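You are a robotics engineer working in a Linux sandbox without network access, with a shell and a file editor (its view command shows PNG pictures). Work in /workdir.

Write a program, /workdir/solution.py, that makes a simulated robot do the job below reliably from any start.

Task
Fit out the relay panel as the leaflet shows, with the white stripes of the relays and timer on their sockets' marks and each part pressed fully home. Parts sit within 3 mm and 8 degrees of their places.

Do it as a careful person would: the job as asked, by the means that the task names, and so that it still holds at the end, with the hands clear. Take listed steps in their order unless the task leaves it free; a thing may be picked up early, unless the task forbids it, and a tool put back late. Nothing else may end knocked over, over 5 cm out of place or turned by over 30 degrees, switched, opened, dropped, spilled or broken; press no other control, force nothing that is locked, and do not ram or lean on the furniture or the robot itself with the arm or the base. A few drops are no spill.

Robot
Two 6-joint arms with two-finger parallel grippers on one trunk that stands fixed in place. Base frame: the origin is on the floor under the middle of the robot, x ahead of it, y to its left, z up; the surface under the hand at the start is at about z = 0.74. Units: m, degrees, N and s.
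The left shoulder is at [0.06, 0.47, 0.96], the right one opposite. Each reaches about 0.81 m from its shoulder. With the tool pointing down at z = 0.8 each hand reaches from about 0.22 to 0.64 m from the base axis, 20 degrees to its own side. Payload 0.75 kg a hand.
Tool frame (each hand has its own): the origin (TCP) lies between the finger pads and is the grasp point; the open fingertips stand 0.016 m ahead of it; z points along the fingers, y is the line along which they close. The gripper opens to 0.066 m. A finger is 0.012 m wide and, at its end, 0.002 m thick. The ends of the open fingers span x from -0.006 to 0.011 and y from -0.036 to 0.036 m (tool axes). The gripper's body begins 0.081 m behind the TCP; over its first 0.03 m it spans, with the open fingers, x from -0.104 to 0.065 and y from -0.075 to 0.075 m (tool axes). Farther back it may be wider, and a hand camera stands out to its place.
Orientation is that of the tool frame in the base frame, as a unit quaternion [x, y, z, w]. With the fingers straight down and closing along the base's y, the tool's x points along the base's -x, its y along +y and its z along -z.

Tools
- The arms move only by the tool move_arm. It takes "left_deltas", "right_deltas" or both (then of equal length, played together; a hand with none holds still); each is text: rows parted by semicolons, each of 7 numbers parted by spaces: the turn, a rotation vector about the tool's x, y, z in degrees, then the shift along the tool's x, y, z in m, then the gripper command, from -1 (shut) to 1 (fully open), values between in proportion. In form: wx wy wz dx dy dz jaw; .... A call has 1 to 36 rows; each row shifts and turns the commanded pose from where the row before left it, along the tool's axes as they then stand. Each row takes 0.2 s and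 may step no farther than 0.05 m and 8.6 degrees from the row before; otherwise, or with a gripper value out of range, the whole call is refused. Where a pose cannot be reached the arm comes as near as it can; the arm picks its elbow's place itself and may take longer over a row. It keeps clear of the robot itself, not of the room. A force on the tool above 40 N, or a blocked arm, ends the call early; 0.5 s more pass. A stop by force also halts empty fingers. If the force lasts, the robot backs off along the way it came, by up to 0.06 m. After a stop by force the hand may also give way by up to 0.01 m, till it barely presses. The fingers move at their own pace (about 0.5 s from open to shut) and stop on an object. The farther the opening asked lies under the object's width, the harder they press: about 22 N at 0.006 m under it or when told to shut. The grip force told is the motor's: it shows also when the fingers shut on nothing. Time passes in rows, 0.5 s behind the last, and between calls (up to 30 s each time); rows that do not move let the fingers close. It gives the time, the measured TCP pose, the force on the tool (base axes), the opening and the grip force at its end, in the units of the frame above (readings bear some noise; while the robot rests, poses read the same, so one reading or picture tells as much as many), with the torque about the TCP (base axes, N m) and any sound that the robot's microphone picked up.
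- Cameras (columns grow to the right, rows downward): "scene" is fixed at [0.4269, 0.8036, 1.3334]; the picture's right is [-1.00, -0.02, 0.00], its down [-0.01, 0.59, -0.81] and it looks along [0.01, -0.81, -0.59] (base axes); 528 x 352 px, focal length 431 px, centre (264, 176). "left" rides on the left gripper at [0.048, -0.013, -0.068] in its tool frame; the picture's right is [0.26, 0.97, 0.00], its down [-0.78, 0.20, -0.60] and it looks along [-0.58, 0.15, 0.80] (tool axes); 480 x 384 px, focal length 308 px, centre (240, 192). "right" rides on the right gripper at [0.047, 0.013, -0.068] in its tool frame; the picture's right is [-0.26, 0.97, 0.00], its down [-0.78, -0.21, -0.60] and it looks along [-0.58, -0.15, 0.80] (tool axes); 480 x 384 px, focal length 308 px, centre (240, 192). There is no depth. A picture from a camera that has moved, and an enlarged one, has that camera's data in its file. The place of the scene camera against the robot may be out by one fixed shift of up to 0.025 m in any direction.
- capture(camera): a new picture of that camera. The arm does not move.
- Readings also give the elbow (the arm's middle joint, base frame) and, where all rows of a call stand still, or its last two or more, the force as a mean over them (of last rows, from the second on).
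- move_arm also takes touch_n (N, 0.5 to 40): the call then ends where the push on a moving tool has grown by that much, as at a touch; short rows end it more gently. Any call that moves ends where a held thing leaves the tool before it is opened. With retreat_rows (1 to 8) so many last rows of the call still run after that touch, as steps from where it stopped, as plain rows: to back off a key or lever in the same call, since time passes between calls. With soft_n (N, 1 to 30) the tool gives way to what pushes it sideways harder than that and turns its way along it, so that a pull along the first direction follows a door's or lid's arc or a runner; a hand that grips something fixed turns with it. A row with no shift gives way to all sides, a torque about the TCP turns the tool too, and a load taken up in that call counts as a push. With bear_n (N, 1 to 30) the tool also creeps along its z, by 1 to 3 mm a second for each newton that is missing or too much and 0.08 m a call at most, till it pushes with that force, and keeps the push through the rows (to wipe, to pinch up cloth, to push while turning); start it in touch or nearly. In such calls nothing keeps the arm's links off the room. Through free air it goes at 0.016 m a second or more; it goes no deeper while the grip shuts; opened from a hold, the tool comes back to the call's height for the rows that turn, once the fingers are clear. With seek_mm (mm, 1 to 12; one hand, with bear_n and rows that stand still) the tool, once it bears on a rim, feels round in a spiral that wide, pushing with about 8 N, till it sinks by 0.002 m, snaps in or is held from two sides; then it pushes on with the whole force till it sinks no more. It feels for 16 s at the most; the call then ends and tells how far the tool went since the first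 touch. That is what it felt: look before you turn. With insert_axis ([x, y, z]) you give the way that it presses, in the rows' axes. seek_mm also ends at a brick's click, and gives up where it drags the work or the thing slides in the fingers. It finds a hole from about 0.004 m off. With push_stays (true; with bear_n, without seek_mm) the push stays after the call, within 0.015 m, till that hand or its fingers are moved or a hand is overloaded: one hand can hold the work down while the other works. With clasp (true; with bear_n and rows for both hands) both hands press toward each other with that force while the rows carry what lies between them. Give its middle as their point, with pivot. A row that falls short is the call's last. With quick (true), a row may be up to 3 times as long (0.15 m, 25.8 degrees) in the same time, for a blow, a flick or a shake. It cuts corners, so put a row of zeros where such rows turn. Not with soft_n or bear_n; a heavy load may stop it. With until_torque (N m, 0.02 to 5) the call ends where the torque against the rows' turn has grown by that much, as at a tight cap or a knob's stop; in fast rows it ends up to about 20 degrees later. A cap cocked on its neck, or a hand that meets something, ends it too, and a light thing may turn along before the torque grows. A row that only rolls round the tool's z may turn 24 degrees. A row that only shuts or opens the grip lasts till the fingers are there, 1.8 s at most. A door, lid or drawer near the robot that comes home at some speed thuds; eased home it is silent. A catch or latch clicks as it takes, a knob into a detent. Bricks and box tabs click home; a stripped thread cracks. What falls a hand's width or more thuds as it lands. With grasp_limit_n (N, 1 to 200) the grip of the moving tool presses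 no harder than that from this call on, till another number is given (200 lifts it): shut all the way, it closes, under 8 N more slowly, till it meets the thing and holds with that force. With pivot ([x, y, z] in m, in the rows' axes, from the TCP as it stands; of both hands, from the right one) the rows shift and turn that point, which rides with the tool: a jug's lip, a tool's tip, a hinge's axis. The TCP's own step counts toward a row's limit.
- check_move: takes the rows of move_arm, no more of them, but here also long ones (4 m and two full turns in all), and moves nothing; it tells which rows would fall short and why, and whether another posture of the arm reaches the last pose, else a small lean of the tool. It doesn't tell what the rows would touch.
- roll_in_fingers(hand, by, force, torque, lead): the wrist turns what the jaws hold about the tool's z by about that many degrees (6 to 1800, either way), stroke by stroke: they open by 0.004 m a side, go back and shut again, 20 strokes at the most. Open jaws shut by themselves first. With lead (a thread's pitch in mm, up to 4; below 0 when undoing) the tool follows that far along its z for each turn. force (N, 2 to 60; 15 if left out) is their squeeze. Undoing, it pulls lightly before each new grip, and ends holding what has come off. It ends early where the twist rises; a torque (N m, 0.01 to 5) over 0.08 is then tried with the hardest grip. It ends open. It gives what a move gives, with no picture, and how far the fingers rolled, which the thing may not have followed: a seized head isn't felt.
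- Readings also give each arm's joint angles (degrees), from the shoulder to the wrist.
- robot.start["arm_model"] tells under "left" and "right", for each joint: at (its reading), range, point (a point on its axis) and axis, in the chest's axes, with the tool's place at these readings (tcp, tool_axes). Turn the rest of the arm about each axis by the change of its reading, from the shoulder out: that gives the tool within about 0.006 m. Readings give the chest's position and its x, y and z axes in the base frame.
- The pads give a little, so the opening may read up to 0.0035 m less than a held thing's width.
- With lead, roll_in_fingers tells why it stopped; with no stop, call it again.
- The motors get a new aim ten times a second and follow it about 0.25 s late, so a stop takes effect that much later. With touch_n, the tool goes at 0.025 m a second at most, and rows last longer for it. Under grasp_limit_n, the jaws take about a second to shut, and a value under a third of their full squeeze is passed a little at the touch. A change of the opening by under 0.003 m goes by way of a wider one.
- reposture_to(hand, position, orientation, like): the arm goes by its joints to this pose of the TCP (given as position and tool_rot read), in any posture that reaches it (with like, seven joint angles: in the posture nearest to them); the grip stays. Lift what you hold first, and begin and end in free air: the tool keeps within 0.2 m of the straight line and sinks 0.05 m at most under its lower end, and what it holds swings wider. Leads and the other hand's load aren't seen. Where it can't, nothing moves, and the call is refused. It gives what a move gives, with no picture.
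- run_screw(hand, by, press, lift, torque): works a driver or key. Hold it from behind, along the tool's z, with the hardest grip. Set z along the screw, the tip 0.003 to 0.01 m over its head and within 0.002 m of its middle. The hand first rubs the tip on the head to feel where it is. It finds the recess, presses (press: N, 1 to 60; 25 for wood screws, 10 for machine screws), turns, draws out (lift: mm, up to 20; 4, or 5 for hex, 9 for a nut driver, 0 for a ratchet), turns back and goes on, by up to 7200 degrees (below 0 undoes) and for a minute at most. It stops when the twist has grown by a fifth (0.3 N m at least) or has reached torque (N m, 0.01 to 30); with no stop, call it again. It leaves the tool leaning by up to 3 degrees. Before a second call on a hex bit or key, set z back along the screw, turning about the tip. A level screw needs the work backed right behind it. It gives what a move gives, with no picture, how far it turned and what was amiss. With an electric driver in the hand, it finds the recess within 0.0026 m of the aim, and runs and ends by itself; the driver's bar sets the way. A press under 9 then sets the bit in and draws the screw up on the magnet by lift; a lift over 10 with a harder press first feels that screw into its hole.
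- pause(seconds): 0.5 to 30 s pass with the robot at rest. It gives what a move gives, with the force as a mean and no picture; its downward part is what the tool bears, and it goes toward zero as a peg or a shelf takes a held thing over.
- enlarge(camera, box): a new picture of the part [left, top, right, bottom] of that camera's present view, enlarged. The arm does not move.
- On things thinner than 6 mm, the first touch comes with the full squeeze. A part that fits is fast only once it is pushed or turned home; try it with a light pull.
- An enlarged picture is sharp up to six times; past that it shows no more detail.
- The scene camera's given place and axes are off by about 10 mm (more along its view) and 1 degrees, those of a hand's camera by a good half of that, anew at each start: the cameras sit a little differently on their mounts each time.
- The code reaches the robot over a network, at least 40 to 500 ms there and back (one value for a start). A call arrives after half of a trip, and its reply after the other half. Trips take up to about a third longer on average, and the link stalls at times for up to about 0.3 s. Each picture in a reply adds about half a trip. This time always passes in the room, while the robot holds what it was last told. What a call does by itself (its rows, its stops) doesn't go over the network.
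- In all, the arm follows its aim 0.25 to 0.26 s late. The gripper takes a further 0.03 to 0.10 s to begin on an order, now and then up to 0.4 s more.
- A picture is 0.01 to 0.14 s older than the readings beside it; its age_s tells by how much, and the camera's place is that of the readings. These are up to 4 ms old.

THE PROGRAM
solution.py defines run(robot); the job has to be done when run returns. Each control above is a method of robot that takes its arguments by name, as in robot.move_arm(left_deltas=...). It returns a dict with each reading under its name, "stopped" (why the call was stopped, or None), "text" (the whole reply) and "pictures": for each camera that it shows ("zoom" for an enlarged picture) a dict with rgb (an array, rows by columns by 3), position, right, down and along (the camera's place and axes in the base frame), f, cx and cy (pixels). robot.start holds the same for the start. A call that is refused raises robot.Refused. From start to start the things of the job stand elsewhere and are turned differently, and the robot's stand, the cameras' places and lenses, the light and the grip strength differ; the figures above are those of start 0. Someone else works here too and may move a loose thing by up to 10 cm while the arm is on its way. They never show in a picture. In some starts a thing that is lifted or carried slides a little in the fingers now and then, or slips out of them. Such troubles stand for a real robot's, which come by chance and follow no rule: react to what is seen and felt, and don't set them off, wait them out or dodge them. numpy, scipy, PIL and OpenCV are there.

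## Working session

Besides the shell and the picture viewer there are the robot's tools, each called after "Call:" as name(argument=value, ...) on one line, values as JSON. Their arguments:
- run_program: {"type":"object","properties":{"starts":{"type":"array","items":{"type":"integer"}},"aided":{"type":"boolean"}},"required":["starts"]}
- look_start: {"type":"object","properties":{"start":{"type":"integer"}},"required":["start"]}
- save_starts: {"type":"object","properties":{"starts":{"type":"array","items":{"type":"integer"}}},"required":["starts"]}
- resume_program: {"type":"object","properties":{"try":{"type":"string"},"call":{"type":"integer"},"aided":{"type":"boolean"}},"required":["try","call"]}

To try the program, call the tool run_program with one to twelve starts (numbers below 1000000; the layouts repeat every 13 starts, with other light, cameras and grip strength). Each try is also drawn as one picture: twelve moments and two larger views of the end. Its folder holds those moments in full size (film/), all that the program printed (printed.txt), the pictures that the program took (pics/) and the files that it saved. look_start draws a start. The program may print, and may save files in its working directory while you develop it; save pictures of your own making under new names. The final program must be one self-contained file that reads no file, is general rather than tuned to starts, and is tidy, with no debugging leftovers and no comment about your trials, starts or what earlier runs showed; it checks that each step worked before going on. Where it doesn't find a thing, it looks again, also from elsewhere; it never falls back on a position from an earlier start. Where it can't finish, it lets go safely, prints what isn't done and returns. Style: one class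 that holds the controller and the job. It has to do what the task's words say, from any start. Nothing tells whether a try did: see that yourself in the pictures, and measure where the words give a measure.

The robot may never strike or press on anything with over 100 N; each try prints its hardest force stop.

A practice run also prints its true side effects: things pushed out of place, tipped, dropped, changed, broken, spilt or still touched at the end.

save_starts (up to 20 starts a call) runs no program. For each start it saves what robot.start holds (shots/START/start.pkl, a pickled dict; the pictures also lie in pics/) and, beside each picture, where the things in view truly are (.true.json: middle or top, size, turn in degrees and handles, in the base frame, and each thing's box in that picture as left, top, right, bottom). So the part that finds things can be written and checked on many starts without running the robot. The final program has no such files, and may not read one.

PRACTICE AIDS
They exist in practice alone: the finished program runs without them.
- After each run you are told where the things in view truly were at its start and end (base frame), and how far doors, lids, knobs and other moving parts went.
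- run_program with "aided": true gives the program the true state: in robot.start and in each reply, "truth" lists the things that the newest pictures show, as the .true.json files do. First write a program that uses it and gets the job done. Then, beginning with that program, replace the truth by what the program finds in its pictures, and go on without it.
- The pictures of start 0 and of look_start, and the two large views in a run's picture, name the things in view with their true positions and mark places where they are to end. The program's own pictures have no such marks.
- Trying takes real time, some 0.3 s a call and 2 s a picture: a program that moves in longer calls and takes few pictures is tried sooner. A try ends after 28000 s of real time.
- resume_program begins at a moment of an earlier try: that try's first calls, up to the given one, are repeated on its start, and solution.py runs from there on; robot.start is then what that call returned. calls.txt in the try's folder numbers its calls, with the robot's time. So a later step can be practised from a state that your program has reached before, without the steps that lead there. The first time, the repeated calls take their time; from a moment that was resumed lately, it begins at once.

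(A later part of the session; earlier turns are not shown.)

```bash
            square = norm(askew) < np.radians(1.5) or attempt > 1
            self.note("settle", aside * 1e3, height * 1e3, askew * 57.3)
            if square and norm(aside) < within and height < 0.0012:
                return
            self.bias[hand][:3] -= 0.7 * aside + way * (0.8 * height if height > 0.001 else 0)
            self.bias[hand][3:] -= 0 if square else 0.7 * askew
            self.steer(hand, [goal] * 2)

    # ------------------------------------------------------------ looking

    def look(self, hand, at=None, field=0.15):
        """Takes a picture, if a point is given then of a field that wide round it, and leaves out the fingers."""
        if at is None:
            picture = self.robot.capture(camera=hand)["pictures"][hand]
        else:
            whole = make_view(self.robot.start["pictures"][hand], self.tool(hand) @ self.mounts[hand])
            size = np.array(whole["free"].shape[::-1])
            part = (size * np.clip(field * whole["f"] / norm(whole["camera"][:3, 3] - at) / size[0], 0.17, 1)).round()
            corner = np.clip(pixels(whole, at[None])[0] - part / 2, 0, size - part).round()
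            box = [int(value) for value in (*corner, *(corner + part))]
            picture = self.robot.enlarge(camera=hand, box=box)["pictures"]["zoom"]
        view = {**make_view(picture, self.mounts[hand]), "hand": hand, "told": self.read_pose(hand)}
        view = self.placed(without(view, [(finger_solids(self.opening(hand)), np.eye(4))], 1.2))
        other = OTHER[hand]
        return without(view, [(hand_solids(self.opening(other)), self.tool(other))] if other == self.at_work else [], 2)

    def placed(self, view):
        """The view with its camera's pose and colour balance as they are known by now."""
        hand = view["hand"]
        camera = self.true_pose(hand, view["told"]) @ nudge(arm_errors(self.errors, hand)[1]) @ self.mounts[hand]
        return {**view, "camera": camera, "balance": self.balance[hand]}

    def aligned(self, view):
        """The view with its camera put right by what it shows of the panel and the holders."""
        clear = without(view, bodies(self.parts), 1.5)
        if lookup(clear["free"], pixels(view, apply(self.panel, self.station["points"]))).sum() < 250:
            return view
        seen, _, support = refine(self.station, self.panel, [clear], (2.5, 1.5, 0.8, 0.4, 0.25), stiffness(1, 0.3))
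        self.note("   aligned", view.get("n"), support, offset(self.panel, seen) * U)
        return {**view, "camera": self.panel @ inverse(seen) @ view["camera"]} if support > 0.5 else view

    def sight_panel(self, view):
        """Finds the panel in a view and improves the calibration by it."""
        hand, rough = view["hand"], rough_panel()
        known = any(self.sightings.values())
        guess = self.panel if known else shift(0.5, 0, TABLE)
        if known and lookup(view["free"], pixels(view, apply(guess, rough["spots"]))).mean() < 0.25:
            return
        if len(self.sightings[hand]) < 6:
            yaws, reach = (np.arange(-9, 10, 3), 0.06) if known else (np.arange(-180, 180, 4), 0.3)
            scores, poses = search(rough, guess @ turn("z", yaws), [view], guess[:3, 3], reach, 0.005)
            near = combined(poses[scores.argmax()], shift(z=np.array([-0.012, 0, 0.012])),
                            *(turn(axis, [-3, 0, 3]) for axis in "xyz"))
            scores, poses = search(rough, near, [view], near[0, :3, 3], 0.02, 0.003)
            guess = poses[scores.argmax()]
        found, information, support = refine(self.station, guess, [view], (2.5, 2, 1.5, 0.7, 0.3), stiffness(20, 4))
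        self.note("sight", hand, support, offset(self.panel, found) * U)
        if support > 0.58:
            camera = inverse(found) @ view["camera"]
            change = carried(inverse(camera))
            spread = change @ np.linalg.inv(information / 20 + stiffness(50, 10)) @ change.T
            scale = np.linalg.cholesky(np.linalg.inv(spread + np.linalg.inv(stiffness(0.4, 0.1)))).T
            self.sightings[hand].append((joints(hand, view["told"]), camera, scale))
            self.errors = calibrate(self.errors, self.mounts, self.sightings)

    def find_panel(self):
        """Measures the cameras' mounts, finds the panel and calibrates each arm on it; gives the views."""
        views = []
        for hand in SIDE:
            self.park(hand)
        for hand, side in SIDE.items():
            told, best = self.mounts[hand], 0
            for reach, bearing in ((0.42, 55), (0.42, 33), (0.3, 45), (0.42, 70), (0.5, 45), (0.36, 20), (0.34, 62)):
                self.travel(hand, shift(*SHOULDER[hand][:2], 1.03) @ turn("z", -side * bearing) @ shift(reach)
                            @ turn("y", 180))
                if best < 0.7:
                    picture = self.robot.capture(camera=hand)["pictures"][hand]
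                    mount, support = find_mount(make_view(picture, told), self.opening(hand))
                    self.note("mount", support, offset(told, mount) * U)
                    if support > best:
                        self.mounts[hand], best = mount, support
                views.append(self.look(hand))
                self.sight_panel(views[-1])
                if len(self.sightings[hand]) >= 2:
                    break
            if not self.sightings[hand]:
                raise RuntimeError("the relay panel is nowhere to be seen")
            for tool in survey_poses(hand, self.panel):
                self.travel(hand, tool)
                views.append(self.look(hand))
                self.sight_panel(views[-1])
            self.balance[hand] = balance_of([self.placed(view) for view in views if view["hand"] == hand], self.panel)
            self.park(hand)
        raise_map(self.fixed, STATION, self.panel)
        return [self.placed(view) for view in views]

    def survey(self, aside):
        """Views of the whole work place; `aside` shifts the places looked from."""
        views = []
        for hand in SIDE:
            self.park(OTHER[hand])
            self.jaws[hand] = FULL_OPENING
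            for tool in survey_poses(hand, self.panel @ shift(aside, SIDE[hand] * abs(aside))):
                self.travel(hand, tool)
                views.append(self.aligned(self.look(hand)))
        return views

    def view_of(self, points, views, field, elevation, distances, but=None):
        """One more view of the points, from another side than these views, by the hand that gets the better one."""
        site, heights = points.mean(0), heights_with(self.fixed, others(self.parts, but))
        shun = [view["camera"][:3, 3] for view in views]
        options = {hand: lookout(hand, self.tool(hand), points, heights, self.clutter, shun, elevation, distances)
                   for hand in SIDE}
        hand = min(SIDE, key=lambda hand: options[hand][0])
        if options[hand][0] == np.inf:
            return []
        if norm(self.tool(OTHER[hand])[:3, 3] - site) < 0.8 * field:
            self.park(OTHER[hand])
        self.travel(hand, options[hand][1])
        self.set_jaws(hand, FULL_OPENING)
        return [self.aligned(self.look(hand, site, field))]

    def inspect(self, guess, kinds):
        """Looks closely at the supposed place of a part; gives the part of one of these kinds that is there."""
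        site, points, views = middle_of(guess), apply(guess["pose"], guess["kind"]["rough"]["points"]), []
        for elevation in (60, 42):
            views += self.view_of(points[::len(points) // 20], views, 0.15, elevation, NEAR, guess)
        if not views:
            return None
        known = others(self.parts, guess)
        fits = [fit_part(guess, views, self.fixed)]
        fits[0]["grade"] += 0.04
        for leaning in (False, True):
            best = max(fits, key=lambda fit: fit["grade"])
            doubtful = best["grade"] < 0.8 or best["outline"] < 0.77
            for kind in kinds:
                if doubtful or (kind["shape"] == guess["kind"]["shape"] and not leaning):
                    fit = examine(kind, site, views, self.fixed, leaning, 0.025)
                    fits += [fit] if fit["grade"] > 0 and not any(overlap(fit, part) for part in known) else []
        best = max(fits, key=lambda fit: fit["grade"])
        self.seen("inspect", best, views, guess, fits)
        if best["grade"] < 0.4 or best["outline"] < 0.66:
            return None
        while "stripe" in best and best["stripe"][0] - best["stripe"][1:].max() < 0.5 and len(views) in (2, 3):
            top = apply(best["pose"], np.array([(x, y, 0.054) for x in (-0.012, 0.012) for y in (-0.012, 0.012)]))
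            more = self.view_of(top, views, 0.15, 30, NEAR)
            if not more:
                break
            views += more
            best = with_stripe(best, [centred(more[0], best["kind"], best["pose"])])
            self.note("  more", best["stripe"])
        return best

    def take_stock(self, views):
        """Looks in the views for the parts that are lacking, and makes sure of each by a close look."""
        sites, refuted = sites_of(*cast_votes(views), self.fixed), []
        for leaning, own, any_colour, least in ((False, 8, 0, 0.55), (True, 3, 0, 0.55), (False, 16, 25, 0.3),
                                                (True, 6, 6, 0.3)):
            patience = len(refuted) + 4
            self.note("pass", leaning, own, [kind["colour"] + kind["shape"] for kind in lacking(self.parts)])
            for guess in guesses(lacking(self.parts), sites, views, self.fixed, self.parts, leaning, own, any_colour):
                kinds = lacking(self.parts)
                if (guess["grade"] > least and len(refuted) < patience and any(kind is guess["kind"] for kind in kinds)
                        and not any(overlap(guess, part) for part in self.parts + refuted)):
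                    part = self.inspect(guess, kinds)
                    (self.parts if part else refuted).append(part or guess)

    def map_bench(self, views):
        """Finds the parts and the other things on the bench in views of the whole of it."""
        for _ in range(2):
            self.clutter = clutter_of(views, [(STATION, self.panel)] + bodies(self.parts),
                                      heights_with(self.fixed, self.parts))
            if _ == 0:
                self.take_stock(views)

    def follow(self, part):
        """Finds out where a part has got to: at its supposed place, or else round about it."""
        found = self.inspect(part, [part["kind"]])
        if found:
            part.update(found)
            return
        self.parts, views = others(self.parts, part), []
        around = np.r_[middle_of(part)[:2], TABLE + 0.035] + 0.06 * turn("z", np.arange(0, 360, 45))[:, :3, 0]
        for elevation in (85, 65, 65, 60, 60):
            views += self.view_of(around, views, 0.5, elevation, FAR)
        self.take_stock(views)

    # ------------------------------------------------------------ handling

    def widest(self, tool, opening, but):
        """The opening, made wider where there is room for that."""
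        openings = np.minimum(opening + np.array([0.014, 0.007, 0]), FULL_OPENING)
        return openings[crowding(margins_of(self.heights(but))[1:], np.array([tool] * 3), openings).argmin()]

    def take(self, move):
        """Makes sure that the part is still in its place, grips and lifts it."""
        hand, part = move["hand"], move["part"]
        above = shift(z=0.03) @ move["tool"] @ shift(z=-0.04)
        room = headroom(padded(self.heights(), 0.012), above, hand_points(FULL_OPENING))
        self.travel(hand, shift(z=max(0.028 - room, 0)) @ above)
        self.set_jaws(hand, FULL_OPENING)
        view = self.look(hand, middle_of(part))
        frame, outline = spotted(part, view)
        self.seen("hover", {**part, "pose": frame, "outline": outline}, [view], part)
        if outline < 0.58 or norm(offset(part["pose"], frame)[:3]) > 0.007:
            raise RuntimeError("the part isn't where it was")
        goal = frame @ inverse(part["pose"]) @ move["tool"]
        way = finger_plane(goal)
        self.jaws[hand] = self.widest(move["tool"], move["opening"], part)
        within = 0.0012 if self.jaws[hand] == move["opening"] else 0.002
        top = (apply(frame, part["kind"]["fine"]["corners"]) @ way).max()
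        gate = pose(at=way * (top + 0.007 - (apply(goal, hand_points(self.jaws[hand])[:20]) @ way).min())) @ goal
        self.steer(hand, shift(z=np.array([34, 34, 26, 16, 7, 0, 0]) * MM) @ gate)
        self.settle(hand, gate, within, 5, way=way)
        self.steer(hand, between(gate, pose(at=0.004 * way) @ goal, [0.25, 0.5, 0.75, 1, 1]))
        aside, height = self.miss(hand, goal, way=way)
        self.bias[hand][:3] -= 0.7 * aside + way * np.clip(height - 0.004, -0.004, 0)
        self.steer(hand, [goal] * 2)
        self.settle(hand, goal, within, 2, way=way)
        self.set_jaws(hand, 0)
        lag = offset(goal, self.tool(hand))[:3]
        self.note("shut", self.opening(hand) * 1e3, move["width"] * 1e3, lag * 1e3, self.reading[hand + "_grasp_force"])
        if not -0.006 < self.opening(hand) - move["width"] < 0.005 or lag[2] < -0.007:
            raise RuntimeError("the jaws didn't shut on the part as they should")
        part["in_hand"] = pose(at=lag * [-1, 0, -1]) @ inverse(move["grasp"])
        self.held = part
        self.rise(hand)
        self.check_hold(hand)

    def check_hold(self, hand):
        """Keeps track of the held part, and lets it drop out of the books if it has left the fingers."""
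        self.held["pose"] = self.tool(hand) @ self.held["in_hand"]
        if self.opening(hand) < 0.006 or "left the tool" in str(self.reading["stopped"]):
            self.held = None
            raise RuntimeError("the part slipped out of the fingers")

    def watch(self, hand, frame):
        """Takes the other hand to where it sees, from the side, the held part's foot when that is at this pose."""
        points = apply(frame, self.held["kind"]["rough"]["points"])
        foot = points[np.argsort(points[:, 2])[:len(points) // 2]]
        other, tool = OTHER[hand], frame @ inverse(self.held["in_hand"])
        cost, goal = lookout(other, self.tool(other), foot[::len(foot) // 20], self.heights(), self.clutter,
                             apply(tool, CAMERA[None]), 33, NEAR + (0.6,), (tool, self.opening(hand)))
        if cost < np.inf:
            self.travel(other, goal)
            self.set_jaws(other, FULL_OPENING)
        return cost < np.inf

    def measure(self, hand, watched):
        """Finds how the part lies in the fingers, with this hand's camera and, if it watches, the other's."""
        self.check_hold(hand)
        part, tool = self.held, self.tool(hand)
        kind, views = part["kind"], [self.aligned(self.look(hand))]
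        if watched:
            views.append(self.aligned(self.look(OTHER[hand], middle_of(part) - 0.02 * UP, 0.17)))
        axes = carried(pose(at=-PAD) @ part["in_hand"])
        prior, fits = axes.T @ stiffness((3, 1, 3), (2, 8, 3)) @ axes, []
        for slides, pitches in (([0], [0, -12, 12]), ([0, -0.006, 0.006], [0, -15, 15, -30, 30, -50, 50])):
            for start in combined(tool @ pose(at=PAD), shift(np.array(slides)), shift(z=np.array(slides)),
                                  turn("y", pitches), pose(at=-PAD) @ part["in_hand"]):
                frame = refine(kind["rough"], start, views, (2.5, 1.5, 0.8), prior)[0]
                frame, _, support = refine(kind["fine"], frame, views, (0.6, 0.3), prior)
                fits.append((support - 2 * norm(offset(part["pose"], frame)[:3]), frame))
            support, frame = max(fits, key=lambda fit: fit[0])
            if support > 0.6:
                break
        self.seen("measure", {**part, "pose": frame, "outline": support}, views, part)
        if support > 0.45:
            part.update(with_stripe({**part, "pose": frame}, views))
            part["in_hand"] = inverse(tool) @ part["pose"]

    def destination(self, move, failed, aimed_at):
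        """Where the held part best goes, as it now lies in the hand: to its seat, or to a rest on the way."""
        part, places, costs = move["part"], move["rests"], move["onward"].clip(0, 60)
        if move["seated"]:
            seats = alike(part["kind"], move["seated"]["pose"])
            places, costs = np.concatenate([places, seats]), np.r_[costs, np.zeros(len(seats))]
        tools, opening = places @ inverse(part["in_hand"]), move["width"] + RELEASE
        costs = costs + np.min([effort(move["hand"], move["margins"], shift(z=lift * MM) @ tools, opening) + lift
                                for lift in (0, 2, 5, 12)], 0)
        for place, extra in [(place, 3) for place in failed] + [(place, -1.5) for place in aimed_at]:
            costs += extra * (np.abs(places - place).max((1, 2)) < 0.6) * (norm(places[:, :3, 3] - place[:3, 3]) < 0.01)
        self.note("dest", costs.min(), costs.argmin() >= len(move["rests"]))
        if costs.min() == np.inf:
            raise RuntimeError("the part lies badly in the fingers")
        return {"kind": part["kind"], "pose": places[costs.argmin()], "home": costs.argmin() >= len(move["rests"])}

    def deliver(self, move):
        """Brings the held part to its seat or its rest and lets go of it."""
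        hand, part, failed, aimed_at = move["hand"], move["part"], [], []
        for _ in range(7):
            target = self.destination(move, failed, aimed_at)
            entry = ENTRY[part["kind"]["shape"]] if lowest(part["kind"], target["pose"]) > TABLE + MM else 0
            self.travel(hand, shift(z=entry + 0.038) @ target["pose"] @ inverse(part["in_hand"]))
            self.check_hold(hand)
            watched = self.watch(hand, shift(z=entry + 0.01) @ target["pose"])
            self.measure(hand, watched)
            aimed_at = [target["pose"]]
            target = self.destination(move, failed, aimed_at)
            above = shift(z=entry + 0.008) @ target["pose"]
            change = offset(self.tool(hand), above @ inverse(part["in_hand"]))
            if norm(change[:3]) > 0.06 or norm(change[3:]) > np.radians(20):
                continue
            self.steer(hand, shift(z=np.array([30, 24, 14, 6, 0, 0]) * MM) @ above @ inverse(part["in_hand"]))
            self.settle(hand, above @ inverse(part["in_hand"]), 0.002, 3, part["in_hand"][:3, 3])
            if self.insert(hand, target, watched) if entry else self.set_down(hand, target):
                self.let_go(hand)
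                return
            failed.append(target["pose"])
            self.rise(hand)
        raise RuntimeError("the part doesn't go in")

    def set_down(self, hand, target):
        """Lowers the held part on to the bench."""
        goal = target["pose"] @ inverse(self.held["in_hand"])
        self.steer(hand, shift(z=np.array([5, 3, 1, 0]) * MM) @ goal)
        self.settle(hand, shift(z=-MM) @ goal, 0.02, 3)
        self.note("set down", self.miss(hand, goal)[1] * 1e3)
        return True

    def insert(self, hand, target, watched):
        """Feels the held part into its hole and, at its seat, pushes it home; tells whether it has entered."""
        part = self.held
        self.measure(hand, watched)
        above = shift(z=ENTRY[part["kind"]["shape"]] + 0.008) @ target["pose"]
        self.settle(hand, above @ inverse(part["in_hand"]), 0.0012, 4, part["in_hand"][:3, 3])
        self.note("pre", offset(target["pose"], self.tool(hand) @ part["in_hand"]) * U)
        self.play(hand, [self.aim[hand]] * 3, bear_n=18 if target["home"] else 5, seek_mm=4,
                  insert_axis=(-self.tool(hand)[2, :3]).tolist())
        part["snapped"] = self.snapped()
        self.note("seek", part["snapped"], offset(target["pose"], self.tool(hand) @ part["in_hand"]) * U)
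        if part["snapped"]:
            return True
        self.measure(hand, watched)
        if entered(part, target) and target["home"]:
            part["snapped"] = self.push(hand, target["pose"] @ inverse(part["in_hand"]), 22)
        return entered(part, target)

    def push(self, hand, goal, most):
        """Pushes straight down toward a pose, with up to `most` newtons, then eases off; tells whether it snapped."""
        self.bias[hand] = np.zeros(6)
        idle, snapped = self.reading[hand + "_wrist_force"][2], False
        for depth in np.arange(3, 48, 4) * MM:
            aside, height = self.miss(hand, goal)
            self.bias[hand][:3] -= 0.4 * aside
            path = pose(at=self.bias[hand][:3]) @ pushing(hand, shift(z=height) @ goal, depth)
            ran = self.play(hand, [self.order_for(hand, path)] * 2)
            snapped = self.snapped()
            self.note("  push", depth * 1e3, aside[:2] * 1e3, height * 1e3, self.reading[hand + "_wrist_force"], snapped)
            if snapped or not ran or height < -0.005 or self.reading[hand + "_wrist_force"][2] - idle > most:
                break
        self.bias[hand] = np.zeros(6)
        self.play(hand, [self.order_for(hand, self.tool(hand))] * 2)
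        return snapped or self.snapped()

    def let_go(self, hand):
        """Opens the jaws and lifts the hand off the part."""
        part, tool = self.held, self.tool(hand)
        part["pose"], self.held = tool @ part["in_hand"], None
        self.set_jaws(hand, self.widest(tool, self.opening(hand) + 0.002 + RELEASE, part))
        self.rise(hand)

    def press(self, part, seated):
        """Presses a part that stands in its seat home, with the shut fingertips."""
        hand, goal = press_plan(seated, margins_of(self.heights(part)))
        self.at_work = hand
        touch = pose(at=middle_of(part) - middle_of(seated)) @ goal
        self.travel(hand, shift(z=0.04) @ touch)
        self.set_jaws(hand, 0)
        view = self.look(hand)
        error = view["camera"] @ inverse(self.aligned(view)["camera"])
        self.steer(hand, error @ shift(z=np.array([32, 22, 14, 8, 8]) * MM) @ touch)
        self.settle(hand, error @ shift(z=0.008) @ touch, 0.0012, 4, TIP)
        self.steer(hand, error @ shift(z=np.array([4, 1, -1, -1]) * MM) @ touch)
        part["snapped"] = self.push(hand, error @ goal, 26)
        self.rise(hand)

    def recover(self, move):
        """After a mishap: puts back what is still held, frees the fingers and lifts the hand."""
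        hand = self.at_work
        if hand is None:
            return
        if self.held:
            with contextlib.suppress(RuntimeError):
                self.check_hold(hand)
                self.rise(hand)
                self.travel(hand, shift(z=0.04) @ move["tool"])
                self.steer(hand, shift(z=np.array([30, 20, 12, 6, 3, 3]) * MM) @ move["tool"])
        if self.held:
            self.let_go(hand)
        else:
            self.set_jaws(hand, min(max(self.jaws[hand], self.opening(hand) + PLAY), FULL_OPENING))
            self.rise(hand)

    # ------------------------------------------------------------ the job

    def step(self, to_do, attempt):
        """Does one thing toward filling the first of these seats; tells whether that seat is now done."""
        seated, move = to_do[0], None
        loose = [part for part in self.parts if part["kind"] is seated["kind"] and not part.get("home")]
        if not loose:
            self.map_bench(self.survey(0.03 * (attempt % 3 - 1)))
            return False
        part = next((part for part in loose if entered(part, seated) and part.get("presses", 0) < 3), None)
        if part:
            _, height, degrees = off_seat(part, seated)
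            self.note("off seat", _ * 1e3, height * 1e3, degrees, part.get("snapped"))
            if height < 0.002 and degrees < 7 and (part.get("snapped") or part.get("presses")):
                part.update(seated)
                raise_map(self.fixed, part["kind"]["solids"], part["pose"])
                return True
        try:
            if part:
                part["presses"] = part.get("presses", 0) + 1
                self.press(part, seated)
            else:
                move = next_move(to_do, self.parts, np.maximum(self.fixed, self.clutter), self.panel)
                part = move["part"]
                self.note("==== MOVE", part["kind"]["colour"], part["kind"]["shape"], move["cost"], move.get("hand"), middle_of(part))
                if move["cost"] == np.inf:
                    raise RuntimeError("no grasp reaches the part")
                part.update(moves=part.get("moves", 0) + 1, presses=0, snapped=False)
                self.at_work = move["hand"]
                self.take(move)
                self.deliver(move)
                part["failed"] = []
        except RuntimeError as mishap:
            print(f"{part['kind']['colour']} {part['kind']['shape']}: {mishap}")
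            self.note("MISHAP", mishap)
            if move and "tool" in move:
                part.setdefault("failed", []).append(move["tool"])
            self.recover(move)
        self.at_work = None
        self.follow(part)
        return False

    def fit_out(self):
        """Does the whole job, and prints what is left undone."""
        undone = [kind for kind, _ in steps_of_job()]
        try:
            self.map_bench(self.find_panel())
            if lacking(self.parts):
                self.map_bench(self.survey(0.03))
            to_do = [{"kind": kind, "pose": self.panel @ seat, "home": True} for kind, seat in steps_of_job()]
            for index in range(len(to_do)):
                for attempt in range(14):
                    with contextlib.suppress(RuntimeError):
                        if self.step(to_do[index:], attempt):
                            undone[index] = None
                            break
        except (RuntimeError, self.robot.Refused) as trouble:
            print("Stopped:", trouble)
        for hand in SIDE:
            with contextlib.suppress(RuntimeError, self.robot.Refused):
                self.park(hand)
        names = [f"{kind['colour']} {kind['shape']}" for kind in undone if kind]
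        print("Not fitted: " + ", ".join(names) if names else "All parts are fitted.")

    def note(self, *words):
        pass

    def seen(self, *things):
        pass


def run(robot):
    PanelFitter(robot).fit_out()
E
python3 - <<'E'
import sys;sys.path.insert(0,'/workdir/dev')
from rep import *
sub('a_geom.py','import functools','import contextlib\nimport functools')
sub('e_plan.py','CAMERA = np.array([0.048, 0, -0.068])','CAMERA = np.array([0.048, 0, -0.068])\nNEAR = (0.2, 0.27, 0.35, 0.45)\nFAR = (0.3, 0.36, 0.45)')
put('d_arm.py','''
def finger_plane(tool):
    """The steepest way up along which the fingers slide past what lies between them."""
    return unit(UP - tool[:3, 1] * tool[2, 1])
''')
E
cat > dev/x_base.py <<'E'
import pickle,time,traceback
cv2.setNumThreads(1)
np.set_printoptions(precision=1,suppress=True,linewidth=200)
U=np.array([1e3]*3+[57.3]*3)
def kind_named(n):
    if 'timer' in n: return kind_of('relay','grey')
    if 'fuse cover' in n: return kind_of('cover','grey')
    for s in('fuse','plug','relay'):
        if n.endswith(s): return kind_of(s,n.split()[0])
def nm(kd): return kd['colour'][:3]+kd['shape'][0].upper()
class Dev(PanelFitter):
    def __init__(s,robot):
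        s.logf=open('log.txt','w');s.df=open('data.pkl','wb');s.n=0;s.now=[];s.calls=0;s.t0=time.time()
        class R:
            def __getattr__(_,n):
                f=getattr(robot,n)
                if n in('start','Refused'): return f
                def g(**k):
                    s.calls+=1;r=f(**k)
                    if n in('capture','enlarge'): t=r.get('truth') or [];s.now=t['things'] if isinstance(t,dict) else t
                    if r.get('heard'): s.note('heard',r['heard'])
                    return r
                return g
        super().__init__(R())
    def note(s,*w):
        if 'MOVE' in str(w[0]): w=(*w[:-1],w[-1]*1e3,'call',s.calls,'cpu %.0f real %.0f'%(time.process_time(),time.time()-s.t0))
        print('%.0f'%s.reading['time'],*['%.2f'%x if isinstance(x,(float,np.floating)) else ' '.join(str(x).split()) for x in w],file=s.logf,flush=True)
        if s.reading['time']>LIMIT and 'MOVE' in str(w[0]): raise SystemError('time')
    def save(s,*x): pickle.dump(x,s.df);s.df.flush()
    def look(s,*a,**k):
        v=super().look(*a,**k);v['n']=s.n;s.n+=1
        s.save('view',{**v,'truth':s.now,'t':s.reading['time'],'rgb':cv2.imencode('.png',v['rgb'])[1].ravel(),'free':cv2.imencode('.png',v['free'])[1].ravel()});return v
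    def find_panel(s):
        V=super().find_panel();s.save('cal',s.panel,[(v['camera'],v['balance']) for v in V],s.errors,s.mounts,s.sightings);return V
    def seen(s,what,f,V,g,fits=None):
        P=s.panel;d=P[:3,3]-[round((P[0,3]-.03)/.05)*.05+.03,round((P[1,3]-.01)/.05)*.05+.01,.74]
        c=[t for t in s.now if kind_named(t['name']) is f['kind']];o=''
        if c: t=min(c,key=lambda t:norm(t['centre']+d-middle_of(f)));o=('err',(middle_of(f)-t['centre']-d)*1e3,'tilt',t['tilt'],int(np.degrees(np.arccos(f['pose'][2,2].clip(-1,1)))),'yaw',t['yaw'],int(np.degrees(np.arctan2(-f['pose'][1,1],-f['pose'][0,1]))))
        s.note(what,[v['n'] for v in V],nm(f['kind']),'g',f['grade'],'o',f['outline'],*(('from',nm(g['kind']),g['grade'],fits[0]['grade'],len(fits)) if fits else ()),'moved',(middle_of(f)-middle_of(g))*1e3,int(norm(offset(g['pose'],f['pose'])[3:])*57.3),*o,f.get('stripe',''))
        s.save('fit',what,[(v['n'],v['camera']) for v in V],f['kind']['shape'],f['kind']['colour'],f['pose'],(g['kind']['shape'],g['kind']['colour'],g['pose']))
    def step(s,to_do,attempt):
        s.save('state',s.reading['time'],len(to_do),[{**p,'kind':(p['kind']['shape'],p['kind']['colour'])} for p in s.parts],s.clutter[::2,::2].astype(np.float16))
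        try: return super().step(to_do,attempt)
        except RuntimeError as e: s.note('OUTER MISHAP',e);raise
    def play(s,h,o,**k):
        a=s.aim[h];r=super().play(h,o,**k);s.save('move',h,np.array([a,*o]),s.read_pose(h),s.tool(h),s.reading[h+'_wrist_force'],s.reading['time'],s.opening(h))
        if not r: s.note('stop' if k else 'STOPPED',str(s.reading['stopped'])[:110],[l for l in s.reading['text'].split('\n') if 'short' in l])
        return r
LIMIT=3500
def run(robot):
    s=Dev(robot)
    try: s.fit_out()
    except Exception: s.note(traceback.format_exc())
    s.note('END cpu %.0f real %.0f'%(time.process_time(),time.time()-s.t0),'home',sum(bool(p.get('home')) for p in s.parts))
E
cat >> dev/u.py <<'E'
def rd(run):
    f=open(glob.glob(f'/workdir/runs/{run}/data.pkl')[0],'rb');D={'view':[],'fit':[],'state':[],'move':[],'cal':[]}
    while 1:
        try: x=pickle.load(f)
        except Exception: break
        D[x[0]].append(x[1] if x[0]=='view' else x[1:])
    if D['cal']:
        D['P']=D['cal'][0][0];D['ns']=len(D['cal'][0][1]);D['fx']=raise_map(bare_map(),STATION,D['P'])
        for v,(c,b) in zip(D['view'],D['cal'][0][1]): v['camera']=c;v['balance']=b
    return D
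def state(D,t):
    s=[s for s in D['state'] if s[0]<=t+.6][-1];C=cv2.resize(s[3].astype(np.float32),MAP_SIZE[::-1],interpolation=0);C[C<TABLE+.002]=TABLE
    return [dict(kind=a,pose=D['P']@b,home=True) for a,b in steps_of_job()][-s[1]:],[{**p,'kind':kind_of(*p['kind'])} for p in s[2]],C
E
cat > dev/t_views.py <<'E'
"""RUN cols size n...: views with their fits (size 0 = whole picture)"""
exec(open('/workdir/dev/u.py').read())
ims=[];L=[];size=int(sys.argv[3]);D=rd(sys.argv[1])
for a in sys.argv[4:]:
    if '_' in a: D=rd(a);continue
    n=int(a);v=unpack(D['view'][n]);it=[]
    for w,V,s,c,T,g in D['fit']:
        for k,cam in V:
            if k==n: v['camera']=cam;it=[(kind_of(s,c)['rough' if size else 'fine'],T)];m=middle_of(dict(kind=kind_of(s,c),pose=T))
    ims.append(draw(crop(v,m,.045,size) if size and it else v,it));L.append(n)
sheet(ims,int(sys.argv[2]),labels=L)
E
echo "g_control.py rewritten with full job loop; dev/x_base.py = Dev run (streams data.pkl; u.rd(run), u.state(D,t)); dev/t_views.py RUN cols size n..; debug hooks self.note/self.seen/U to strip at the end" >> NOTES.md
python3 dev/build.py dev/x_base.py; sed -i 's/^LIMIT=3500/LIMIT=900/' solution.py; python3 -m pyflakes solution.py 2>&1 | head; python3 -c "import ast;ast.parse(open('/workdir/solution.py').read())"; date
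```

```text
python3.13: No module named pyflakes
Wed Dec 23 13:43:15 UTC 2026
```

Call:
run_program(starts=[56,57], aided=true)

```text
start 56: the program crashed; ended at 915 s after 353 calls; force stops 0; side effects: none; picture: runs/022_start56/film.png
truly, at the start (base frame, m): blue topped relay middle [0.387, 0.117, 0.756], turned -85.0 degrees; orange relay middle [0.32, 0.307, 0.772], turned 23.0 degrees; blue topped relay middle [0.633, -0.003, 0.772], turned -141.0 degrees; grey timer middle [0.348, 0.241, 0.774], turned -122.0 degrees; green fuse middle [0.569, -0.213, 0.747], turned 149.0 degrees; green fuse middle [0.556, -0.106, 0.747], turned 62.0 degrees; red fuse middle [0.309, -0.12, 0.747], turned -169.0 degrees; clear fuse cover middle [0.307, -0.199, 0.758], turned -36.0 degrees; clear fuse cover middle [0.412, -0.296, 0.758], turned -145.0 degrees; clear fuse cover middle [0.338, 0.004, 0.758], turned -18.0 degrees; red link plug middle [0.417, 0.376, 0.759], turned 128.0 degrees; yellow link plug middle [0.714, 0.347, 0.759], turned -159.0 degrees; blue link plug middle [0.659, 0.174, 0.759], turned -141.0 degrees; black link plug middle [0.66, 0.308, 0.746], turned -35.0 degrees; new blue coil middle [0.485, -0.36, 0.753], turned -82.0 degrees; grey arc cover middle [0.5, -0.52, 0.83], turned -90.0 degrees
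truly, at the end (base frame, m): blue topped relay middle [0.387, 0.117, 0.756], turned -85.0 degrees; orange relay middle [0.32, 0.307, 0.772], turned 23.0 degrees; blue topped relay middle [0.633, -0.003, 0.772], turned -141.0 degrees; grey timer middle [0.348, 0.241, 0.774], turned -122.0 degrees; green fuse middle [0.489, 0.162, 0.77], turned -90.0 degrees; green fuse middle [0.489, 0.122, 0.77], turned 90.0 degrees; red fuse middle [0.489, 0.082, 0.77], turned -90.0 degrees; clear fuse cover middle [0.307, -0.199, 0.758], turned -36.0 degrees; clear fuse cover middle [0.488, 0.122, 0.776], turned -91.0 degrees; clear fuse cover middle [0.488, 0.162, 0.776], turned -90.0 degrees; red link plug middle [0.417, 0.376, 0.759], turned 128.0 degrees; yellow link plug middle [0.714, 0.347, 0.759], turned -159.0 degrees; blue link plug middle [0.659, 0.174, 0.759], turned -141.0 degrees; black link plug middle [0.66, 0.308, 0.746], turned -35.0 degrees; leaflet middle [0.794, -0.013, 0.873], turned -89.0 degrees; grey arc cover middle [0.5, -0.52, 0.83], turned -90.0 degrees
Traceback (most recent call last):
  File "solution.py", line 1967, in run
    try: s.fit_out()
         ~~~~~~~~~^^
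  File "solution.py", line 1894, in fit_out
    if self.step(to_do[index:], attempt):
       ~~~~~~~~~^^^^^^^^^^^^^^^^^^^^^^^^
  File "solution.py", line 1958, in step
    try: return super().step(to_do,attempt)
                ~~~~~~~~~~~~^^^^^^^^^^^^^^^
  File "solution.py", line 1865, in step
    self.note("==== MOVE", part["kind"]["colour"], part["kind"]["shape"], move["cost"], move.get("hand"), middle_of(part))
    ~~~~~~~~~^^^^^^^^^^^^^^^^^^^^^^^^^^^^^^^^^^^^^^^^^^^^^^^^^^^^^^^^^^^^^^^^^^^^^^^^^^^^^^^^^^^^^^^^^^^^^^^^^^^^^^^^^^^^^
  File "solution.py", line 1943, in note
    if s.reading['time']>LIMIT and 'MOVE' in str(w[0]): raise SystemError('time')
                                                        ^^^^^^^^^^^^^^^^^^^^^^^^^
SystemError: time

During handling of the above exception, another exception occurred:

Traceback (most recent call last):
  File "solution.py", line 1968, in run
    except Exception: s.note(traceback.format_exc())
                      ~~~~~~^^^^^^^^^^^^^^^^^^^^^^^^
  File "solution.py", line 1941, in note
    if 'MOVE' in str(w[0]): w=(*w[:-1],w[-1]*1e3,'call',s.calls,'cpu %.0f real %.0f'%(time.process_time(),time.time()-s.t0))
                                       ~~~~~^~~~
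TypeError: can't multiply sequence by non-int of type 'float'

start 57: the program crashed; ended at 902 s after 401 calls; force stops 0; side effects: none; picture: runs/022_start57/film.png
truly, at the start (base frame, m): blue topped relay middle [0.322, 0.125, 0.772], turned 57.0 degrees; orange relay middle [0.354, 0.022, 0.772], turned 92.0 degrees; blue topped relay middle [0.397, 0.39, 0.772], turned 51.0 degrees; grey timer middle [0.688, 0.125, 0.756], turned 177.0 degrees; green fuse middle [0.648, -0.148, 0.747], turned -70.0 degrees; green fuse middle [0.564, -0.107, 0.747], turned 65.0 degrees; red fuse middle [0.428, -0.045, 0.752], turned 104.0 degrees; clear fuse cover middle [0.562, -0.179, 0.758], turned 102.0 degrees; clear fuse cover middle [0.641, -0.079, 0.758], turned 178.0 degrees; clear fuse cover middle [0.544, -0.256, 0.758], turned 167.0 degrees; red link plug middle [0.618, 0.214, 0.762], turned 0.0 degrees; yellow link plug middle [0.383, 0.144, 0.759], turned 27.0 degrees; blue link plug middle [0.446, 0.204, 0.759], turned 46.0 degrees; black link plug middle [0.353, 0.222, 0.759], turned 50.0 degrees; new blue coil middle [0.485, -0.36, 0.753], turned -82.0 degrees
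truly, at the end (base frame, m): blue topped relay middle [0.322, 0.125, 0.772], turned 57.0 degrees; orange relay middle [0.354, 0.022, 0.772], turned 92.0 degrees; grey timer middle [0.688, 0.125, 0.756], turned 177.0 degrees; green fuse middle [0.489, 0.122, 0.77], turned 90.0 degrees; green fuse middle [0.489, 0.162, 0.77], turned -90.0 degrees; red fuse middle [0.489, 0.082, 0.77], turned -90.0 degrees; clear fuse cover middle [0.31, -0.044, 0.758], turned 180.0 degrees; clear fuse cover middle [0.641, -0.079, 0.758], turned 178.0 degrees; clear fuse cover middle [0.488, 0.162, 0.776], turned -90.0 degrees; red link plug middle [0.618, 0.214, 0.762], turned 0.0 degrees; yellow link plug middle [0.383, 0.144, 0.759], turned 27.0 degrees; blue link plug middle [0.446, 0.204, 0.759], turned 46.0 degrees; black link plug middle [0.353, 0.222, 0.759], turned 50.0 degrees; grey arc cover middle [0.5, -0.52, 0.83], turned -90.0 degrees; red armature middle [0.5, -0.52, 0.812], turned -90.0 degrees; white coil retainer middle [0.5, -0.52, 0.79], turned -90.0 degrees
Traceback (most recent call last):
  File "solution.py", line 1967, in run
    try: s.fit_out()
         ~~~~~~~~~^^
  File "solution.py", line 1894, in fit_out
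    if self.step(to_do[index:], attempt):
       ~~~~~~~~~^^^^^^^^^^^^^^^^^^^^^^^^
  File "solution.py", line 1958, in step
    try: return super().step(to_do,attempt)
                ~~~~~~~~~~~~^^^^^^^^^^^^^^^
  File "solution.py", line 1865, in step
    self.note("==== MOVE", part["kind"]["colour"], part["kind"]["shape"], move["cost"], move.get("hand"), middle_of(part))
    ~~~~~~~~~^^^^^^^^^^^^^^^^^^^^^^^^^^^^^^^^^^^^^^^^^^^^^^^^^^^^^^^^^^^^^^^^^^^^^^^^^^^^^^^^^^^^^^^^^^^^^^^^^^^^^^^^^^^^^
  File "solution.py", line 1943, in note
    if s.reading['time']>LIMIT and 'MOVE' in str(w[0]): raise SystemError('time')
                                                        ^^^^^^^^^^^^^^^^^^^^^^^^^
SystemError: time

During handling of the above exception, another exception occurred:

Traceback (most recent call last):
  File "solution.py", line 1968, in run
    except Exception: s.note(traceback.format_exc())
                      ~~~~~~^^^^^^^^^^^^^^^^^^^^^^^^
  File "solution.py", line 1941, in note
    if 'MOVE' in str(w[0]): w=(*w[:-1],w[-1]*1e3,'call',s.calls,'cpu %.0f real %.0f'%(time.process_time(),time.time()-s.t0))
                                       ~~~~~^~~~
TypeError: can't multiply sequence by non-int of type 'float'
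```

```bash
cd /workdir && ls runs | tail -5 && wc -l src/*.py && cat dev/x_base.py
```

```text
021_start61
021_start63
021_start64
022_start56
022_start57
   198 src/a_geom.py
   133 src/b_models.py
   231 src/c_vision.py
   182 src/d_arm.py
   249 src/e_find.py
    96 src/e_plan.py
   212 src/f_grasp.py
   611 src/g_control.py
  1912 total
import pickle,time,traceback
cv2.setNumThreads(1)
np.set_printoptions(precision=1,suppress=True,linewidth=200)
U=np.array([1e3]*3+[57.3]*3)
def kind_named(n):
    if 'timer' in n: return kind_of('relay','grey')
    if 'fuse cover' in n: return kind_of('cover','grey')
    for s in('fuse','plug','relay'):
        if n.endswith(s): return kind_of(s,n.split()[0])
def nm(kd): return kd['colour'][:3]+kd['shape'][0].upper()
class Dev(PanelFitter):
    def __init__(s,robot):
        s.logf=open('log.txt','w');s.df=open('data.pkl','wb');s.n=0;s.now=[];s.calls=0;s.t0=time.time()
        class R:
            def __getattr__(_,n):
                f=getattr(robot,n)
                if n in('start','Refused'): return f
                def g(**k):
                    s.calls+=1;r=f(**k)
                    if n in('capture','enlarge'): t=r.get('truth') or [];s.now=t['things'] if isinstance(t,dict) else t
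                    if r.get('heard'): s.note('heard',r['heard'])
                    return r
                return g
        super().__init__(R())
    def note(s,*w):
        if 'MOVE' in str(w[0]): w=(*w[:-1],w[-1]*1e3,'call',s.calls,'cpu %.0f real %.0f'%(time.process_time(),time.time()-s.t0))
        print('%.0f'%s.reading['time'],*['%.2f'%x if isinstance(x,(float,np.floating)) else ' '.join(str(x).split()) for x in w],file=s.logf,flush=True)
        if s.reading['time']>LIMIT and 'MOVE' in str(w[0]): raise SystemError('time')
    def save(s,*x): pickle.dump(x,s.df);s.df.flush()
    def look(s,*a,**k):
        v=super().look(*a,**k);v['n']=s.n;s.n+=1
        s.save('view',{**v,'truth':s.now,'t':s.reading['time'],'rgb':cv2.imencode('.png',v['rgb'])[1].ravel(),'free':cv2.imencode('.png',v['free'])[1].ravel()});return v
    def find_panel(s):
        V=super().find_panel();s.save('cal',s.panel,[(v['camera'],v['balance']) for v in V],s.errors,s.mounts,s.sightings);return V
    def seen(s,what,f,V,g,fits=None):
        P=s.panel;d=P[:3,3]-[round((P[0,3]-.03)/.05)*.05+.03,round((P[1,3]-.01)/.05)*.05+.01,.74]
        c=[t for t in s.now if kind_named(t['name']) is f['kind']];o=''
        if c: t=min(c,key=lambda t:norm(t['centre']+d-middle_of(f)));o=('err',(middle_of(f)-t['centre']-d)*1e3,'tilt',t['tilt'],int(np.degrees(np.arccos(f['pose'][2,2].clip(-1,1)))),'yaw',t['yaw'],int(np.degrees(np.arctan2(-f['pose'][1,1],-f['pose'][0,1]))))
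        s.note(what,[v['n'] for v in V],nm(f['kind']),'g',f['grade'],'o',f['outline'],*(('from',nm(g['kind']),g['grade'],fits[0]['grade'],len(fits)) if fits else ()),'moved',(middle_of(f)-middle_of(g))*1e3,int(norm(offset(g['pose'],f['pose'])[3:])*57.3),*o,f.get('stripe',''))
        s.save('fit',what,[(v['n'],v['camera']) for v in V],f['kind']['shape'],f['kind']['colour'],f['pose'],(g['kind']['shape'],g['kind']['colour'],g['pose']))
    def step(s,to_do,attempt):
        s.save('state',s.reading['time'],len(to_do),[{**p,'kind':(p['kind']['shape'],p['kind']['colour'])} for p in s.parts],s.clutter[::2,::2].astype(np.float16))
        try: return super().step(to_do,attempt)
        except RuntimeError as e: s.note('OUTER MISHAP',e);raise
    def play(s,h,o,**k):
        a=s.aim[h];r=super().play(h,o,**k);s.save('move',h,np.array([a,*o]),s.read_pose(h),s.tool(h),s.reading[h+'_wrist_force'],s.reading['time'],s.opening(h))
        if not r: s.note('stop' if k else 'STOPPED',str(s.reading['stopped'])[:110],[l for l in s.reading['text'].split('\n') if 'short' in l])
        return r
LIMIT=3500
def run(robot):
    s=Dev(robot)
    try: s.fit_out()
    except Exception: s.note(traceback.format_exc())
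    s.note('END cpu %.0f real %.0f'%(time.process_time(),time.time()-s.t0),'home',sum(bool(p.get('home')) for p in s.parts))
```

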